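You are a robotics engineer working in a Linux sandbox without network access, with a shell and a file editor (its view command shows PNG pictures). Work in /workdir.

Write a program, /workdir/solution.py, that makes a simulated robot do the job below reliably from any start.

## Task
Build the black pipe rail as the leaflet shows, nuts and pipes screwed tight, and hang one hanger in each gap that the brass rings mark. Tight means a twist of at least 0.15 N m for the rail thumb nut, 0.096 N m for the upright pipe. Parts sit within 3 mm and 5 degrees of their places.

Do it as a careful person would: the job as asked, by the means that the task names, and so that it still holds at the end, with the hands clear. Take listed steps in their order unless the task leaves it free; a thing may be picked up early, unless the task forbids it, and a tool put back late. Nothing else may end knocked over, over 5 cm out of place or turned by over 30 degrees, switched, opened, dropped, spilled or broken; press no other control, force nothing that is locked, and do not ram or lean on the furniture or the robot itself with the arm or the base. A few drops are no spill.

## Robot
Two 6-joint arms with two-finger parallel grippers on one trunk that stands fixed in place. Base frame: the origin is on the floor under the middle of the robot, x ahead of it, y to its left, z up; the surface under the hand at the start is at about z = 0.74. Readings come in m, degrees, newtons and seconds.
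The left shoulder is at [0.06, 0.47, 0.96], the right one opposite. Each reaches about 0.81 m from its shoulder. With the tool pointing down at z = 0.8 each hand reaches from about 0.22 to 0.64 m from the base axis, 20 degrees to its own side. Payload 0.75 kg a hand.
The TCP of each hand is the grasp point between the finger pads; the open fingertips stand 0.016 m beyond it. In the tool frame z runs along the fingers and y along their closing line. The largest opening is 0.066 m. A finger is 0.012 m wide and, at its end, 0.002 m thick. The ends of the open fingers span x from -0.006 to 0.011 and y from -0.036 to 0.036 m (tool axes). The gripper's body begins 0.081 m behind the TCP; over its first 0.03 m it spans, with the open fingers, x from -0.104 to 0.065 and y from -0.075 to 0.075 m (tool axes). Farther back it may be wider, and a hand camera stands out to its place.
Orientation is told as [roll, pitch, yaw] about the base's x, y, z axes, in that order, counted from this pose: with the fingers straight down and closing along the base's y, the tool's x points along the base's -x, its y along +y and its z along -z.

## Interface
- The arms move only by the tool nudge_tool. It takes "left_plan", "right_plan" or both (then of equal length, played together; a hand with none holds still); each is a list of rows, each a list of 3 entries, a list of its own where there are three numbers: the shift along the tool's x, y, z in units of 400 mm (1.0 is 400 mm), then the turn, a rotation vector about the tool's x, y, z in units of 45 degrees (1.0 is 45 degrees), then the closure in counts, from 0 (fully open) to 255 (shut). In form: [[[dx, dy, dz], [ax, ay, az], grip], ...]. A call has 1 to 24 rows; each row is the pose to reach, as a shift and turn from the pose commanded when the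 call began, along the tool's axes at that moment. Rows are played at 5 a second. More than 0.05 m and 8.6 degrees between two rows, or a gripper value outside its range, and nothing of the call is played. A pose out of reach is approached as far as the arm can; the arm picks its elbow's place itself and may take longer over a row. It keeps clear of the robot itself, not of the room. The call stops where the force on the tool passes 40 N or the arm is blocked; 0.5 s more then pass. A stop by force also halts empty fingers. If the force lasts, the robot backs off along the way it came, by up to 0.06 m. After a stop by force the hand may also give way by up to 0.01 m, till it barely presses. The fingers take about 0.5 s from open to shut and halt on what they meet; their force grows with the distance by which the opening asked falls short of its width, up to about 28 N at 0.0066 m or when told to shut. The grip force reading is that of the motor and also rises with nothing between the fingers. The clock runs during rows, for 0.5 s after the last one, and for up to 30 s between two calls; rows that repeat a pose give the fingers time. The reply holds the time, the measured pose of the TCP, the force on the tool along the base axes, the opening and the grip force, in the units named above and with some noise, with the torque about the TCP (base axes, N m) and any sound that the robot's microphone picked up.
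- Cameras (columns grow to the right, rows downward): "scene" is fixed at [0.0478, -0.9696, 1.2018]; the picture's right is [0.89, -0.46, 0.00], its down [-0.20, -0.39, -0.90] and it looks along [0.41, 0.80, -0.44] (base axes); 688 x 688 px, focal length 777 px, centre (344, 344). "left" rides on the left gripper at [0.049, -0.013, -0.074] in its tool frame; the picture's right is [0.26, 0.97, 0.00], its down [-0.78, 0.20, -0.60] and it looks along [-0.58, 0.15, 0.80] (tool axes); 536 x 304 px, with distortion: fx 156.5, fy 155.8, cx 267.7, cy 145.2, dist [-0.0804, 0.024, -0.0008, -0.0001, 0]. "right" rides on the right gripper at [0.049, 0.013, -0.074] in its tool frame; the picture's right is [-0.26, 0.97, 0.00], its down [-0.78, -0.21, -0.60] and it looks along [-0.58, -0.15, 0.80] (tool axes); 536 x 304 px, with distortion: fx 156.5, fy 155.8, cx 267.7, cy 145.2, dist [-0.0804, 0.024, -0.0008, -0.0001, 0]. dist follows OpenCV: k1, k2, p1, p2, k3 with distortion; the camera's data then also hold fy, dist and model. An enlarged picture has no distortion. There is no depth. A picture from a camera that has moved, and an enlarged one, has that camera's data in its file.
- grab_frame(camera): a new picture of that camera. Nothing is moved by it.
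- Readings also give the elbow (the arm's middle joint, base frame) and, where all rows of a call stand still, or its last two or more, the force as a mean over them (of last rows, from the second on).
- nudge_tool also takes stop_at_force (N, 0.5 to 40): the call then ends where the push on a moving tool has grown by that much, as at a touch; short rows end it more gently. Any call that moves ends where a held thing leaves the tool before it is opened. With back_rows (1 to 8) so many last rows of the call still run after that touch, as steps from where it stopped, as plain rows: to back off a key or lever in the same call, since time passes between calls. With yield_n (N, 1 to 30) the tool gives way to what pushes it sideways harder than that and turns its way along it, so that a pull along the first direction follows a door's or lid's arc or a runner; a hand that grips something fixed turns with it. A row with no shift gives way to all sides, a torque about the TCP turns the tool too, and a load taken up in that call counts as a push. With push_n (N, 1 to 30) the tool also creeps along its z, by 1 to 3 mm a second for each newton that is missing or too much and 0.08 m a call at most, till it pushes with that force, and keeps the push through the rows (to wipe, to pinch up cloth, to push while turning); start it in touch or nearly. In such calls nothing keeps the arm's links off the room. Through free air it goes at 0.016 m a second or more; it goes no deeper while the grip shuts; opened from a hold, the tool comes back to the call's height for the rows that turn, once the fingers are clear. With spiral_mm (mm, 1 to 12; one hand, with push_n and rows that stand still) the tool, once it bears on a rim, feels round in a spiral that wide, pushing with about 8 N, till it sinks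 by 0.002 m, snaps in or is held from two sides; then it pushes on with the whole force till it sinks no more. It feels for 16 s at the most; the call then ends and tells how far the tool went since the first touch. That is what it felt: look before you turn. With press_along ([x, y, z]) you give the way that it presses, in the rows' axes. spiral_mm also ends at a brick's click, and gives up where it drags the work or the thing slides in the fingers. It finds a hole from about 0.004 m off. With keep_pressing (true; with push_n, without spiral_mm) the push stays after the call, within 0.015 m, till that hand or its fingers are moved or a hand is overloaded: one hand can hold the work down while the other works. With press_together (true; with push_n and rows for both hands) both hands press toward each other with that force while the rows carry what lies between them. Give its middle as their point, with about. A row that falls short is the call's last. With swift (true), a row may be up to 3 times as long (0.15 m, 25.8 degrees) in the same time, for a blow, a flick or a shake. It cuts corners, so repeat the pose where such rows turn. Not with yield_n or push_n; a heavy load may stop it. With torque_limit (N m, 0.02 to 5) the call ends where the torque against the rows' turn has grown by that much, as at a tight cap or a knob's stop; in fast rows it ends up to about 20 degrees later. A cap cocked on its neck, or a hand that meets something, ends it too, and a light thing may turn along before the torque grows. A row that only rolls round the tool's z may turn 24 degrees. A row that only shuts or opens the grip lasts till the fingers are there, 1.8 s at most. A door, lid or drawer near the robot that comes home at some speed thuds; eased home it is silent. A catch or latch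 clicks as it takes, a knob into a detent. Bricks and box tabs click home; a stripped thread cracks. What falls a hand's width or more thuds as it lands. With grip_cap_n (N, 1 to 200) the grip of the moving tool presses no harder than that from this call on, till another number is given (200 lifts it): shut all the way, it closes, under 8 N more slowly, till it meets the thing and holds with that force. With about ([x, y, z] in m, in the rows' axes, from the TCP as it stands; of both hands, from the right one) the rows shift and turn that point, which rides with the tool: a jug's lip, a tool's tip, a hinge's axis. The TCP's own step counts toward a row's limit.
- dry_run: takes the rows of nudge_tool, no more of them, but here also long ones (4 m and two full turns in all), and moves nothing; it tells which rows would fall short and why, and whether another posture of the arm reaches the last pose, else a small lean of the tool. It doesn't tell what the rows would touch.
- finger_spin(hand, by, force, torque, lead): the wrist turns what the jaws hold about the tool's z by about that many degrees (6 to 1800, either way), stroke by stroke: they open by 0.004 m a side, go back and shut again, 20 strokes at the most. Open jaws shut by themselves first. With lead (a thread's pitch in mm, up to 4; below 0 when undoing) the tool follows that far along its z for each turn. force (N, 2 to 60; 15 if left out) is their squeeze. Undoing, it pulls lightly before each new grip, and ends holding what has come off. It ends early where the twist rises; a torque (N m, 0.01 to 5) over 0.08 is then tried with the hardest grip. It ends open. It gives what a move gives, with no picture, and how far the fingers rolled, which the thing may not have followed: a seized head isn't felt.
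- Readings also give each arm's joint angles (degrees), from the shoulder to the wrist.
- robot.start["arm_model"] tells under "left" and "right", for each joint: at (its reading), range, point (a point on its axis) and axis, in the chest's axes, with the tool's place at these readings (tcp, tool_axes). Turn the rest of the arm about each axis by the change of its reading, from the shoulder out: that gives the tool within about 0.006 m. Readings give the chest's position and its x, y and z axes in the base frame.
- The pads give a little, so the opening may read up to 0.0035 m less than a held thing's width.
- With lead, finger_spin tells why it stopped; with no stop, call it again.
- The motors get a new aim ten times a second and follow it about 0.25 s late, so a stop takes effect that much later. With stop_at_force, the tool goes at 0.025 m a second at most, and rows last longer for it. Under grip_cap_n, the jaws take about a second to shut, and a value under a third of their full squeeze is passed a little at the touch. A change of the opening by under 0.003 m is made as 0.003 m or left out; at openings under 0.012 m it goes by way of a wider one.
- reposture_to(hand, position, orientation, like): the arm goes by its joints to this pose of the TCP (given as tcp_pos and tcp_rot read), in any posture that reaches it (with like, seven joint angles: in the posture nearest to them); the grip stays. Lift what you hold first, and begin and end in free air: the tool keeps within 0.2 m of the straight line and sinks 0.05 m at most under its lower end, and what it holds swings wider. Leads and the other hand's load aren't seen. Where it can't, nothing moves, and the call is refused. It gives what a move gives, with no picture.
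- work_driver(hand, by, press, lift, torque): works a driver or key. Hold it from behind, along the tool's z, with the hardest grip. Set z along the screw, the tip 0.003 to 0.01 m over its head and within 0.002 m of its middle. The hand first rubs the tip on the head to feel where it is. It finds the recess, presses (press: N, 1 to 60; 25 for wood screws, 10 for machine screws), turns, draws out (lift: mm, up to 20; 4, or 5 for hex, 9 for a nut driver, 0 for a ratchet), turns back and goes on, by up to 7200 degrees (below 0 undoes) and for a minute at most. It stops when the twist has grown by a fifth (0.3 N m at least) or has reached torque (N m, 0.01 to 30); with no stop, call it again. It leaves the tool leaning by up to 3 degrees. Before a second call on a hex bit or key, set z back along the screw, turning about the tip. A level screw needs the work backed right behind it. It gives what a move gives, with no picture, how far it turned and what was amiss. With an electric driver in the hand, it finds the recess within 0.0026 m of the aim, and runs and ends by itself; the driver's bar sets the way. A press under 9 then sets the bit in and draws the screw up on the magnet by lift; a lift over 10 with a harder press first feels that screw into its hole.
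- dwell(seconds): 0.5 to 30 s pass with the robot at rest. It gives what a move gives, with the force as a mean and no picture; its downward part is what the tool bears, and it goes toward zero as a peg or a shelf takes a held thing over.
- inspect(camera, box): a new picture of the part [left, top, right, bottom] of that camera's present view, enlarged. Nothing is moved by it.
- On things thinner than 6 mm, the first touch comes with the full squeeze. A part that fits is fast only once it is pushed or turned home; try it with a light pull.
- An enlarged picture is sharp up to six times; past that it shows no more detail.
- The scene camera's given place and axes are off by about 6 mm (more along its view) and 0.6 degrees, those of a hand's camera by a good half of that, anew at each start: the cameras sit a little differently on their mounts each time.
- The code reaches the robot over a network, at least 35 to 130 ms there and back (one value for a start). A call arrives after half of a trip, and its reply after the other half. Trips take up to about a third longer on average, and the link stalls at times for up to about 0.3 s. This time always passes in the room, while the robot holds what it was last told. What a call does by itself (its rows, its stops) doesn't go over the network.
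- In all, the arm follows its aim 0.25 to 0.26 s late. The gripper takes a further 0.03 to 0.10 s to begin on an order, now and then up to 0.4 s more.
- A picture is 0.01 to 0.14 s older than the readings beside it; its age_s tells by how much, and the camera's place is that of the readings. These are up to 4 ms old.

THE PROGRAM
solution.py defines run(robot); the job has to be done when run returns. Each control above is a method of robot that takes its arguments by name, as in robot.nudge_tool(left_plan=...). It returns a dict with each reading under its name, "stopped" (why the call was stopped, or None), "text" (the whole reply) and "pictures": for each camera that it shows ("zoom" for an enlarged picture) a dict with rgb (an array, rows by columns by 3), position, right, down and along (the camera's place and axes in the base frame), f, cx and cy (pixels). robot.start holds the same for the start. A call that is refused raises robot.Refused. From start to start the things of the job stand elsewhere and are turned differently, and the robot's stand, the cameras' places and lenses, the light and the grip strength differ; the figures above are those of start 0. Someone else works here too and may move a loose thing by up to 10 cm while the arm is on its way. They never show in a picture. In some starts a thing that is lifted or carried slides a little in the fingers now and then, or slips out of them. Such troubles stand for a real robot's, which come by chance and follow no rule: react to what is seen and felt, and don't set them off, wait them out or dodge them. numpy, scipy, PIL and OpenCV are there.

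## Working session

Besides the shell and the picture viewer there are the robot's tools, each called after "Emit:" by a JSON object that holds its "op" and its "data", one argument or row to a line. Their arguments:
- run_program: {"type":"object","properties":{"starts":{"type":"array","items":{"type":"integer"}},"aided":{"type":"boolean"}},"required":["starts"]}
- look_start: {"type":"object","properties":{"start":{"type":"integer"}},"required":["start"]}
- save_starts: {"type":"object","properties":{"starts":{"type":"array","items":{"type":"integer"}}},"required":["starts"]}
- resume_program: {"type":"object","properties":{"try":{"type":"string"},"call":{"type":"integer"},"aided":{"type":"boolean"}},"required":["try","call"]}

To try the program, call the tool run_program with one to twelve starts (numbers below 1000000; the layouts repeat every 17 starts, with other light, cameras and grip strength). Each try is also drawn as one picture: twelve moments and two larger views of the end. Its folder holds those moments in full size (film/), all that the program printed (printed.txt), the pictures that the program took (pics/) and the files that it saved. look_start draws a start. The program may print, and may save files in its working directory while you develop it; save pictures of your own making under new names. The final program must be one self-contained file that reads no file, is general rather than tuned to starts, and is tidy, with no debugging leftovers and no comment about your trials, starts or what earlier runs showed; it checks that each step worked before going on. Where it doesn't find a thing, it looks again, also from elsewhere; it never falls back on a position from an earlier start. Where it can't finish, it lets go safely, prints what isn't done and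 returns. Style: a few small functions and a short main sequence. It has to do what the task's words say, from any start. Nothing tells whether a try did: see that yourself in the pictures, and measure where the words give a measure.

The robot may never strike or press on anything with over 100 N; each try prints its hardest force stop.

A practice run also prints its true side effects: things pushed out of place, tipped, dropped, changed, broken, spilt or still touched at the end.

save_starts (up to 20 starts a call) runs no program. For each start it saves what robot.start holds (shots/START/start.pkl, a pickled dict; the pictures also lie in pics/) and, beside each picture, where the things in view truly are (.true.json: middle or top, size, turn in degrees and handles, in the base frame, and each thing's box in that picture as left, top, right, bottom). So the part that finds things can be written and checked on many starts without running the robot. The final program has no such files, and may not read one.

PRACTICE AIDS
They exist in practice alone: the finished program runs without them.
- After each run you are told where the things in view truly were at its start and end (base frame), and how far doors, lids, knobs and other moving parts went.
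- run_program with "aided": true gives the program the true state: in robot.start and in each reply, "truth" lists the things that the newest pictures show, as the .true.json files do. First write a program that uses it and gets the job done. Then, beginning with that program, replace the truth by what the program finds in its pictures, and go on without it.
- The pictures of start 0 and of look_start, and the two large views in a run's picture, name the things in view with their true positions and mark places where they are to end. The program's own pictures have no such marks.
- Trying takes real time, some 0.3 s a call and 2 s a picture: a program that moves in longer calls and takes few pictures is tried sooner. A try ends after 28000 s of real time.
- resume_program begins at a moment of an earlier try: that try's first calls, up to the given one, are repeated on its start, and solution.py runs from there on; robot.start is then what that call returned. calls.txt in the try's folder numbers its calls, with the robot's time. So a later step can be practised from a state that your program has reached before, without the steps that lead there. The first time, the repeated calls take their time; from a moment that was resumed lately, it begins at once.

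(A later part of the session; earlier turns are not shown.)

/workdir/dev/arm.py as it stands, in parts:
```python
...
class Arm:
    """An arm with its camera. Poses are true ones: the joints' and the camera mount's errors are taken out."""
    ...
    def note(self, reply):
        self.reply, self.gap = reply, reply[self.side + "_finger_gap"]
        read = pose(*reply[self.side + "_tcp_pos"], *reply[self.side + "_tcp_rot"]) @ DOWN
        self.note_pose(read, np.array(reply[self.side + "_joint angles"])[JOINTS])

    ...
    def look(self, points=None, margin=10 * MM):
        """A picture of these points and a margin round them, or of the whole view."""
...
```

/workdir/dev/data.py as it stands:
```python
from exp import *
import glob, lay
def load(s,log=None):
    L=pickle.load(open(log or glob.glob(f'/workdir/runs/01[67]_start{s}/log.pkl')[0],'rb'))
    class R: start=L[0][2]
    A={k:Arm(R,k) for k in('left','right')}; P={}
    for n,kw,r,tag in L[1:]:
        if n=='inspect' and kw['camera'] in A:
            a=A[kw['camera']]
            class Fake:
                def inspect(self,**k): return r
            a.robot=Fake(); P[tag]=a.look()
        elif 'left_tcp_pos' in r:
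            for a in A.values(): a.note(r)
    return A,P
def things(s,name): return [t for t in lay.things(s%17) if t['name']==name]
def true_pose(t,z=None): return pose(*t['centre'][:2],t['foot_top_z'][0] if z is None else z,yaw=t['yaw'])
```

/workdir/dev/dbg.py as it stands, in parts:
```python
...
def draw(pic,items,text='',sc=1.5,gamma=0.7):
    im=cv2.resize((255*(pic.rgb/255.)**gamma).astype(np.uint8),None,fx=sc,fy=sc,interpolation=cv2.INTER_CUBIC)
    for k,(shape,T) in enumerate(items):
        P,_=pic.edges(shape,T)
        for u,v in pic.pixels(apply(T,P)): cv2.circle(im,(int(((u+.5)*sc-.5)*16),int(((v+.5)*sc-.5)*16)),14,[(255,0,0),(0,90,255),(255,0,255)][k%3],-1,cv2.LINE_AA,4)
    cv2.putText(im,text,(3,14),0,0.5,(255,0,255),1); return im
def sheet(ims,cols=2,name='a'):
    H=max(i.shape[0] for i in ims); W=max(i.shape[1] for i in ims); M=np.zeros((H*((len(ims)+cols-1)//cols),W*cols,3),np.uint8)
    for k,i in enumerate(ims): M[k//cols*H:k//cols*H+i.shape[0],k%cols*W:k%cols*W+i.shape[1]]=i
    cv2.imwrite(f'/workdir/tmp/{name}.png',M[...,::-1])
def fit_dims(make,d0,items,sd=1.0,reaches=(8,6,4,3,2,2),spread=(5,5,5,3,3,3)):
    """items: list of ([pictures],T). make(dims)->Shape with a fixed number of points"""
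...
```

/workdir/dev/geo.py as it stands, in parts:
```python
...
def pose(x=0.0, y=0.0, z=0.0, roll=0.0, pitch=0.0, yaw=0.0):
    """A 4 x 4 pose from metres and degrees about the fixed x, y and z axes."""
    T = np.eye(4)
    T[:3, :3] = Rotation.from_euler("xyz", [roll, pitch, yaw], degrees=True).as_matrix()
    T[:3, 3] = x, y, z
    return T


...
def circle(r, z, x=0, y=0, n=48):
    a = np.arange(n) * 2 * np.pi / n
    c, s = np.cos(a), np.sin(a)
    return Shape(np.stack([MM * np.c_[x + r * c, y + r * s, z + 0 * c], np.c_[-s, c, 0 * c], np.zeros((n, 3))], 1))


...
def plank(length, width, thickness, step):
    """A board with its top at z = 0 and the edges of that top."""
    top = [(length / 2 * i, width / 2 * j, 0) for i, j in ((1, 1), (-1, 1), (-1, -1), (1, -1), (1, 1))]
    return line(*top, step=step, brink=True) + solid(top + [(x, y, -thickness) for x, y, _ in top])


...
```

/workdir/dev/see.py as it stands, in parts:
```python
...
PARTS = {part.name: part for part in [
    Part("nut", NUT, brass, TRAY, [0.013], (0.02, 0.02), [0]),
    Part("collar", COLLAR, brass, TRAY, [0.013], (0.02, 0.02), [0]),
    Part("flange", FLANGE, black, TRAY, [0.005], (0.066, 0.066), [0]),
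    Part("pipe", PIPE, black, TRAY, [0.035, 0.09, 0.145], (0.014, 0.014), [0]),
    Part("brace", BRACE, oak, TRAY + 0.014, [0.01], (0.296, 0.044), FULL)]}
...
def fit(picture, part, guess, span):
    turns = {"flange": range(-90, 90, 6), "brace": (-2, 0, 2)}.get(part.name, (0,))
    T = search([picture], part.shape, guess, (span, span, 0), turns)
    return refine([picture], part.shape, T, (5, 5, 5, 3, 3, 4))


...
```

Emit:
{"op": "run_program", "data": {
  "starts": [119,121,123]
}}

```text
start 119: the program ran to its end; ended at 92 s after 113 calls; force stops 0; side effects: none; picture: runs/020_start119/film.png
truly, at the start (base frame, m): oak base middle [0.408, -0.157, 0.761], turned -91.0 degrees; pipe flange middle [0.372, -0.4, 0.752], turned -90.0 degrees; brass collar middle [0.436, -0.395, 0.754], turned 93.0 degrees; pipe flange middle [0.372, -0.492, 0.752], turned -90.0 degrees; brass collar middle [0.47, -0.459, 0.754], turned -47.0 degrees; oak brace middle [0.42, -0.564, 0.763], turned 0.0 degrees; top rail middle [0.38, 0.282, 0.763], turned 164.0 degrees; small hanger middle [0.298, 0.15, 0.796], turned -4.0 degrees; small hanger middle [0.332, 0.148, 0.796], turned -4.0 degrees; small hanger middle [0.366, 0.146, 0.796], turned -4.0 degrees; small hanger middle [0.4, 0.143, 0.796], turned -4.0 degrees; small hanger middle [0.434, 0.141, 0.796], turned -4.0 degrees; small hanger middle [0.468, 0.138, 0.796], turned -4.0 degrees; rail thumb nut middle [0.295, -0.381, 0.754], turned -90.0 degrees; rail thumb nut middle [0.275, -0.273, 0.75], turned 144.0 degrees; upright pipe middle [0.535, -0.4, 0.819], turned -90.0 degrees
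truly, at the end (base frame, m): oak base middle [0.408, -0.157, 0.761], turned -91.0 degrees; pipe flange middle [0.372, -0.4, 0.752], turned -90.0 degrees; brass collar middle [0.436, -0.395, 0.754], turned 93.0 degrees; pipe flange middle [0.372, -0.492, 0.752], turned -90.0 degrees; brass collar middle [0.47, -0.459, 0.754], turned -47.0 degrees; oak brace middle [0.42, -0.564, 0.763], turned 0.0 degrees; top rail middle [0.38, 0.282, 0.763], turned 164.0 degrees; small hanger middle [0.298, 0.15, 0.796], turned -4.0 degrees; small hanger middle [0.332, 0.148, 0.796], turned -4.0 degrees; small hanger middle [0.366, 0.146, 0.796], turned -4.0 degrees; small hanger middle [0.4, 0.143, 0.796], turned -4.0 degrees; small hanger middle [0.434, 0.141, 0.796], turned -4.0 degrees; small hanger middle [0.468, 0.138, 0.796], turned -4.0 degrees; rail thumb nut middle [0.295, -0.381, 0.754], turned -90.0 degrees; rail thumb nut middle [0.275, -0.273, 0.75], turned 144.0 degrees; upright pipe middle [0.535, -0.4, 0.819], turned -90.0 degrees
cal 12 [0.17 0.33 0.52] [-0.38  0.13  0.01  0.01  0.45 -1.35  0.16 -2.93  2.59 -0.21  0.06  0.1 ]
14.766578321999999

start 121: the program ran to its end; ended at 97 s after 129 calls; force stops 0; side effects: none; picture: runs/020_start121/film.png
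truly, at the start (base frame, m): oak base middle [0.492, -0.15, 0.761], turned 105.0 degrees; pipe flange middle [0.422, -0.4, 0.752], turned -90.0 degrees; brass collar middle [0.535, -0.405, 0.754], turned 138.0 degrees; pipe flange middle [0.422, -0.492, 0.752], turned -90.0 degrees; brass collar middle [0.504, -0.456, 0.754], turned 72.0 degrees; oak brace middle [0.47, -0.564, 0.763], turned 0.0 degrees; top rail middle [0.463, 0.267, 0.765], turned 2.0 degrees; small hanger middle [0.342, 0.145, 0.796], turned 2.0 degrees; small hanger middle [0.376, 0.146, 0.796], turned 2.0 degrees; small hanger middle [0.41, 0.147, 0.796], turned 2.0 degrees; small hanger middle [0.444, 0.148, 0.796], turned 2.0 degrees; small hanger middle [0.478, 0.15, 0.796], turned 2.0 degrees; small hanger middle [0.512, 0.151, 0.796], turned 2.0 degrees; rail thumb nut middle [0.329, -0.34, 0.752], turned 81.0 degrees; rail thumb nut middle [0.345, -0.424, 0.754], turned -90.0 degrees; upright pipe middle [0.585, -0.4, 0.819], turned -90.0 degrees
truly, at the end (base frame, m): oak base middle [0.492, -0.15, 0.761], turned 105.0 degrees; pipe flange middle [0.422, -0.4, 0.752], turned -90.0 degrees; brass collar middle [0.535, -0.405, 0.754], turned 138.0 degrees; pipe flange middle [0.422, -0.492, 0.752], turned -90.0 degrees; brass collar middle [0.504, -0.456, 0.754], turned 72.0 degrees; oak brace middle [0.47, -0.564, 0.763], turned 0.0 degrees; top rail middle [0.463, 0.267, 0.765], turned 2.0 degrees; small hanger middle [0.342, 0.145, 0.796], turned 2.0 degrees; small hanger middle [0.376, 0.146, 0.796], turned 2.0 degrees; small hanger middle [0.41, 0.147, 0.796], turned 2.0 degrees; small hanger middle [0.444, 0.148, 0.796], turned 2.0 degrees; small hanger middle [0.478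, 0.15, 0.796], turned 2.0 degrees; small hanger middle [0.512, 0.151, 0.796], turned 2.0 degrees; rail thumb nut middle [0.329, -0.34, 0.752], turned 81.0 degrees; rail thumb nut middle [0.345, -0.424, 0.754], turned -90.0 degrees; upright pipe middle [0.585, -0.4, 0.819], turned -90.0 degrees
cal 14 [0.19 0.37 0.7 ] [-0.25 -0.24  0.67  0.75 -0.86  0.11  0.99  0.28 -0.01 -0.08  0.02 -0.05]
16.518219723

start 123: the program ran to its end; ended at 92 s after 120 calls; force stops 0; side effects: none; picture: runs/020_start123/film.png
truly, at the start (base frame, m): oak base middle [0.476, -0.099, 0.761], turned -98.0 degrees; pipe flange middle [0.372, -0.35, 0.752], turned -90.0 degrees; brass collar middle [0.489, -0.36, 0.754], turned 63.0 degrees; pipe flange middle [0.372, -0.442, 0.752], turned -90.0 degrees; brass collar middle [0.437, -0.38, 0.754], turned -10.0 degrees; oak brace middle [0.42, -0.514, 0.763], turned 0.0 degrees; top rail middle [0.43, 0.327, 0.765], turned -2.0 degrees; small hanger middle [0.301, 0.214, 0.796], turned -2.0 degrees; small hanger middle [0.335, 0.213, 0.796], turned -2.0 degrees; small hanger middle [0.369, 0.212, 0.796], turned -2.0 degrees; small hanger middle [0.403, 0.21, 0.796], turned -2.0 degrees; small hanger middle [0.437, 0.209, 0.796], turned -2.0 degrees; small hanger middle [0.471, 0.208, 0.796], turned -2.0 degrees; rail thumb nut middle [0.295, -0.331, 0.754], turned -90.0 degrees; rail thumb nut middle [0.295, -0.374, 0.754], turned -90.0 degrees; upright pipe middle [0.535, -0.35, 0.819], turned -90.0 degrees
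truly, at the end (base frame, m): oak base middle [0.476, -0.099, 0.761], turned -98.0 degrees; pipe flange middle [0.372, -0.35, 0.752], turned -90.0 degrees; brass collar middle [0.489, -0.36, 0.754], turned 63.0 degrees; pipe flange middle [0.372, -0.442, 0.752], turned -90.0 degrees; brass collar middle [0.437, -0.38, 0.754], turned -10.0 degrees; oak brace middle [0.42, -0.514, 0.763], turned 0.0 degrees; top rail middle [0.43, 0.327, 0.765], turned -2.0 degrees; small hanger middle [0.301, 0.214, 0.796], turned -2.0 degrees; small hanger middle [0.335, 0.213, 0.796], turned -2.0 degrees; small hanger middle [0.369, 0.212, 0.796], turned -2.0 degrees; small hanger middle [0.403, 0.21, 0.796], turned -2.0 degrees; small hanger middle [0.437, 0.209, 0.796], turned -2.0 degrees; small hanger middle [0.471, 0.208, 0.796], turned -2.0 degrees; rail thumb nut middle [0.295, -0.331, 0.754], turned -90.0 degrees; rail thumb nut middle [0.295, -0.374, 0.754], turned -90.0 degrees; upright pipe middle [0.535, -0.35, 0.819], turned -90.0 degrees
cal 14 [0.21 0.41 0.88] [-0.23  0.2   0.08 -0.3   1.19 -0.61  0.16 -0.37 -1.76 -0.2   0.05  0.15]
15.778011172
```

```bash
cd /workdir; paste <(sort -k2,2 -k3,4 runs/020_start119/survey.txt | tr -d '.[]' ) <(sort -k2,2 -k3,4 runs/020_start121/survey.txt| tr -d '.[]') <(sort -k2,2 -k3,4 runs/020_start123/survey.txt| tr -d '.[]') | tr -s ' '
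```

```text
2 brace 417 -566 758 103 097 	1 brace 454 -339 758 070 026 	1 brace 414 -516 758 128 091 
3 brace 417 -567 757 143 097 	1 brace 469 -564 756 137 097 	2 brace 414 -517 756 094 097 
1 brace 418 -566 757 146 097 	2 brace 469 -564 756 107 097 	3 brace 414 -516 757 127 093 
6 flange 176 -178 744 079 010 	3 brace 469 -564 756 140 092 	2 brace 529 -283 758 062 013 
3 flange 177 -516 743 074 009 	1 flange 223 -456 743 061 005 	6 flange 172 -193 743 078 012 
4 flange 179 -318 744 075 006 	1 flange 223 -605 742 066 006 	3 flange 173 -523 744 073 008 
6 flange 302 -183 744 067 004 	6 flange 224 -106 743 062 010 	4 flange 175 -324 743 065 005 
1 flange 370 -402 745 132 078 	6 flange 224 -180 744 076 009 	3 flange 242 -645 743 067 010 
1 flange 370 -494 744 159 074 	1 flange 227 -339 744 061 014 	3 flange 303 -647 744 090 006 
2 flange 370 -494 744 135 070 	3 flange 227 -514 744 073 008 	1 flange 349 -646 745 064 012 
3 flange 370 -494 745 157 077 	3 flange 227 -641 744 068 008 	1 flange 366 -444 743 156 075 
2 flange 371 -402 745 125 079 	4 flange 228 -315 744 074 004 	2 flange 366 -444 744 133 069 
3 flange 371 -403 745 105 078 	4 flange 228 -428 744 078 006 	2 flange 367 -353 744 126 072 
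4 flange 371 -402 745 157 081 	5 flange 228 -121 744 075 008 	3 flange 367 -353 743 123 074 
4 flange 595 -441 743 064 011 	5 flange 229 -223 744 079 004 	3 flange 367 -445 743 152 069 
7 flange 177 58 744 069 007 	1 flange 420 -400 743 147 074 	4 flange 367 -352 744 156 086 
7 flange 177 -46 744 078 011 	1 flange 420 -492 743 159 077 	4 flange 367 -444 743 140 075 
6 flange 177 -81 743 067 009 	2 flange 421 -400 743 160 086 	2 flange 384 -642 744 086 011 
6 flange 178 3 743 066 012 	2 flange 421 -492 744 156 085 	3 flange 394 -647 744 082 009 
6 flange 178 78 744 061 010 	3 flange 421 -400 743 136 077 	2 flange 451 -639 744 083 010 
4 nut 267 -328 737 175 084 028	3 flange 421 -492 743 156 089 	3 flange 475 -648 743 076 008 
3 nut 268 -328 739 063 090 030	4 flange 421 -399 743 145 084 	2 flange 525 -641 744 083 010 
3 nut 291 -512 738 179 077 019	6 flange 223 58 744 062 008 	3 flange 529 -648 744 085 004 
4 nut 292 -384 738 209 085 026	7 flange 224 62 744 063 007 	3 flange 639 -647 744 079 007 
1 nut 293 -512 739 172 087 030	7 flange 225 -54 744 079 015 	6 flange 171 -83 744 071 008 
1 nut 434 -397 743 178 029 084	3 nut 328 -339 741 165 050 026	7 flange 172 -45 744 077 010 
3 nut 434 -400 744 100 031 074	4 nut 329 -338 743 134 057 036	6 flange 174 42 744 067 007 
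4 nut 434 -398 744 063 035 085	2 nut 344 -424 743 067 071 028	4 nut 288 -333 737 172 075 024
2 nut 436 -399 742 099 031 088	3 nut 344 -423 739 107 079 024	4 nut 288 -376 736 191 075 024
1 nut 461 -463 745 172 042 091	4 nut 344 -424 737 196 079 019	4 nut 288 -464 737 198 080 028
3 nut 466 -464 744 108 038 091	1 nut 345 -423 738 146 073 022	3 nut 289 -331 740 136 086 028
4 nut 467 -460 744 156 029 078	2 nut 347 -492 741 114 079 027	3 nut 289 -374 739 169 084 034
2 nut 468 -462 745 074 036 095	3 nut 347 -491 737 163 075 027	5 nut 289 -244 737 211 077 020
1 pipe 331 -479 743 063 018 	4 nut 347 -275 734 153 084 029	1 nut 290 -244 739 070 086 028
1 pipe 347 -519 744 067 026 	1 nut 349 -492 737 156 077 022	1 nut 290 -461 739 163 084 026
4 pipe 373 -366 745 067 021 	4 nut 497 -447 744 114 031 081	1 nut 291 -375 740 106 090 029
4 pipe 374 -337 744 086 037 	3 nut 500 -459 745 098 038 084	1 nut 430 -384 748 203 035 090
3 pipe 382 -523 745 079 031 	1 nut 502 -456 742 217 033 087	3 nut 432 -381 744 161 028 088
3 pipe 387 -523 744 070 032 	3 nut 530 -409 744 129 033 087	4 nut 432 -384 743 065 027 085
4 pipe 395 -338 745 093 035 	4 nut 531 -402 744 128 025 085	2 nut 434 -385 744 168 036 091
4 pipe 403 -385 742 061 023 	1 pipe 252 -453 744 068 031 	1 nut 480 -365 743 194 042 090
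4 pipe 406 -336 743 097 015 	1 pipe 252 -484 744 061 029 	2 nut 484 -366 742 167 036 089
4 pipe 411 -338 744 093 036 	1 pipe 253 -256 744 061 016 	3 nut 484 -362 743 195 022 089
4 pipe 430 -338 742 110 037 	1 pipe 254 -272 744 061 019 	4 nut 485 -363 744 091 026 082
4 pipe 446 -339 743 117 037 	1 pipe 254 -292 744 061 022 	1 pipe 275 -502 744 071 013 
2 pipe 473 -460 749 063 069 	1 pipe 254 -292 744 061 024 	3 pipe 368 -483 744 065 024 
3 pipe 535 -492 745 124 080 	1 pipe 254 -310 744 061 024 	4 pipe 388 -329 744 071 032 
4 pipe 535 -404 746 114 084 	1 pipe 254 -312 744 061 021 	4 pipe 397 -355 744 080 029 
	1 pipe 254 -342 744 061 021 	3 pipe 399 -468 744 066 019 
	1 pipe 254 -355 744 061 020 	2 pipe 529 -443 743 064 075 
	1 pipe 256 -487 744 060 004 	1 pipe 531 -443 742 073 086 
	4 pipe 402 -373 743 077 026 	4 pipe 533 -353 744 132 076 
	3 pipe 413 -520 743 076 035 	6 pipe 305 93 745 074 030 
	3 pipe 423 -521 743 074 031 	7 pipe 310 98 744 078 023 
	3 pipe 432 -520 744 083 025 	
	4 pipe 434 -368 744 078 027 	
	2 pipe 436 -431 744 076 022 	
	2 pipe 436 -460 745 074 025 	
	2 pipe 456 -403 743 066 028 	
	2 pipe 585 -400 743 099 074 	
	2 pipe 585 -491 743 095 073 	
	3 pipe 586 -489 743 112 085 	
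	4 pipe 587 -400 743 124 090 	
```

```bash
cd /workdir/dev; cat > t20.py <<'E'
from data import *
from see import *
def tagged(run):
    L=pickle.load(open(run+'/log.pkl','rb'))
    class R: start=L[0][2]
    a=Arm(R,'right'); a.errors,B=pickle.load(open(run+'/cal.pkl','rb'))[:2]; out=[]
    for n,kw,r,tag in L[1:]:
        if n=='inspect' and tag is not None:
            class Fake:
                def inspect(self,**k): return r
            a.robot=Fake(); a.still=True; out.append((tag,a.look()))
        elif 'left_tcp_pos' in r: a.note(r)
    return a,B,out
if __name__=='__main__':
    G={k:[] for k in PARTS}
    for run in sorted(glob.glob('../runs/020_*')):
        a,B,P=tagged(run); H={k:[] for k in PARTS}
        for (name,guess,v),p in P:
            if v<.6: continue
            for nm in ([name,'collar'] if name=='nut' else [name]):
                if name in('flange','pipe') and v<.62: continue
                T,s=fit(p,PARTS[nm],guess,12)
                if s>.68:
                    for g in H[nm]:
                        if norm(g[1][:2,3]-T[:2,3])<.012: g[0].append(p); break
                    else: H[nm].append(([p],T))
        for k in H: G[k]+=[g for g in H[k] if len(g[0])>1]
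    pickle.dump(G,open('../tmp/G.pkl','wb')); print({k:[len(g[0]) for g in v] for k,v in G.items()})
E
python t20.py; cat > t21.py <<'E'
from t20 import *
G=pickle.load(open('../tmp/G.pkl','rb')); ims=[]
def go(k,make,d0,**kw):
    S,Ts=fit_dims(make,d0,G[k],reaches=(16,12,8,6,4,3,2,2),spread=(8,8,8,.3,.3,3),**kw); print(k,[round(T[2,3]*1e3,1) for T in Ts])
    for (ps,_),T in list(zip(G[k],Ts))[:1]:
        for p in ps[:2]: 
            im=draw(p,[(S,T)],k,sc=1); ims.append(cv2.resize(im,None,fx=400/max(im.shape),fy=400/max(im.shape)))
go('nut',lambda d:circle(d[0],21)+circle(d[1],21,n=24)+rod(d[2],d[3],21,n=5)+circle(d[2],d[3],n=32)+rod(d[4],0,d[3],n=4),[11.8,3.45,12,10,7.9])
go('collar',lambda d:circle(d[0],20)+circle(d[1],20)+rod(d[0],d[2],20)+circle(d[0],d[2],n=32),[13,9.4,0])
go('flange',lambda d:circle(d[0],0)+circle(d[0],d[1])+rod(d[0],0,d[1],n=2)+rod(d[2],d[1],d[3],n=4)+circle(d[2],d[3],n=32)+circle(d[4],d[3],n=32)+circle(d[5],d[1],0,28,n=20)+circle(d[5],d[1],0,-28,n=20),[37.9,5,13.9,17,10.1,3.6])
go('pipe',lambda d:rod(d[0],28,148,n=30)+circle(d[1],150,n=32),[8.4,6.8])
go('brace',lambda d:(plank(d[0],d[1],10,step=5)+circle(d[2],0,d[3])+circle(d[2],0,-d[3])).at(pose(z=.01)),[295.6,43.8,9.7,125],sd=.3)
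sheet(ims[:8],4)
E
rm -f ../tmp/a.png; python t21.py
```

```text
{'nut': [2, 2, 3, 4, 2, 3, 2, 2], 'collar': [4, 4, 3, 2, 4, 4], 'flange': [3, 4, 3, 4, 4, 3], 'pipe': [2, 2, 2], 'brace': [3, 3, 3]}
dims [11.58  3.3  11.63 10.11  7.9 ] +- [0.02 0.03 0.05 0.19 1.  ] med 0.38
nut [np.float64(743.4), np.float64(739.6), np.float64(742.8), np.float64(741.3), np.float64(742.5), np.float64(742.3), np.float64(738.9), np.float64(742.1)]
dims [12.84  9.22  0.13] +- [0.02 0.02 0.18] med 0.32
collar [np.float64(743.5), np.float64(743.0), np.float64(740.7), np.float64(741.1), np.float64(742.3), np.float64(741.5)]
dims [38.07  4.8  13.86 16.84 10.15  3.53] +- [0.03 0.27 0.03 0.26 0.03 0.03] med 0.37
flange [np.float64(743.6), np.float64(743.5), np.float64(742.6), np.float64(742.0), np.float64(742.2), np.float64(742.0)]
dims [8.36 6.92] +- [0.03 0.04] med 0.34
pipe [np.float64(741.5), np.float64(743.5), np.float64(742.1)]
dims [295.68  43.96   9.61 125.01] +- [0.23 0.12 0.05 0.1 ] med 0.20
brace [np.float64(757.3), np.float64(756.1), np.float64(756.6)]
```

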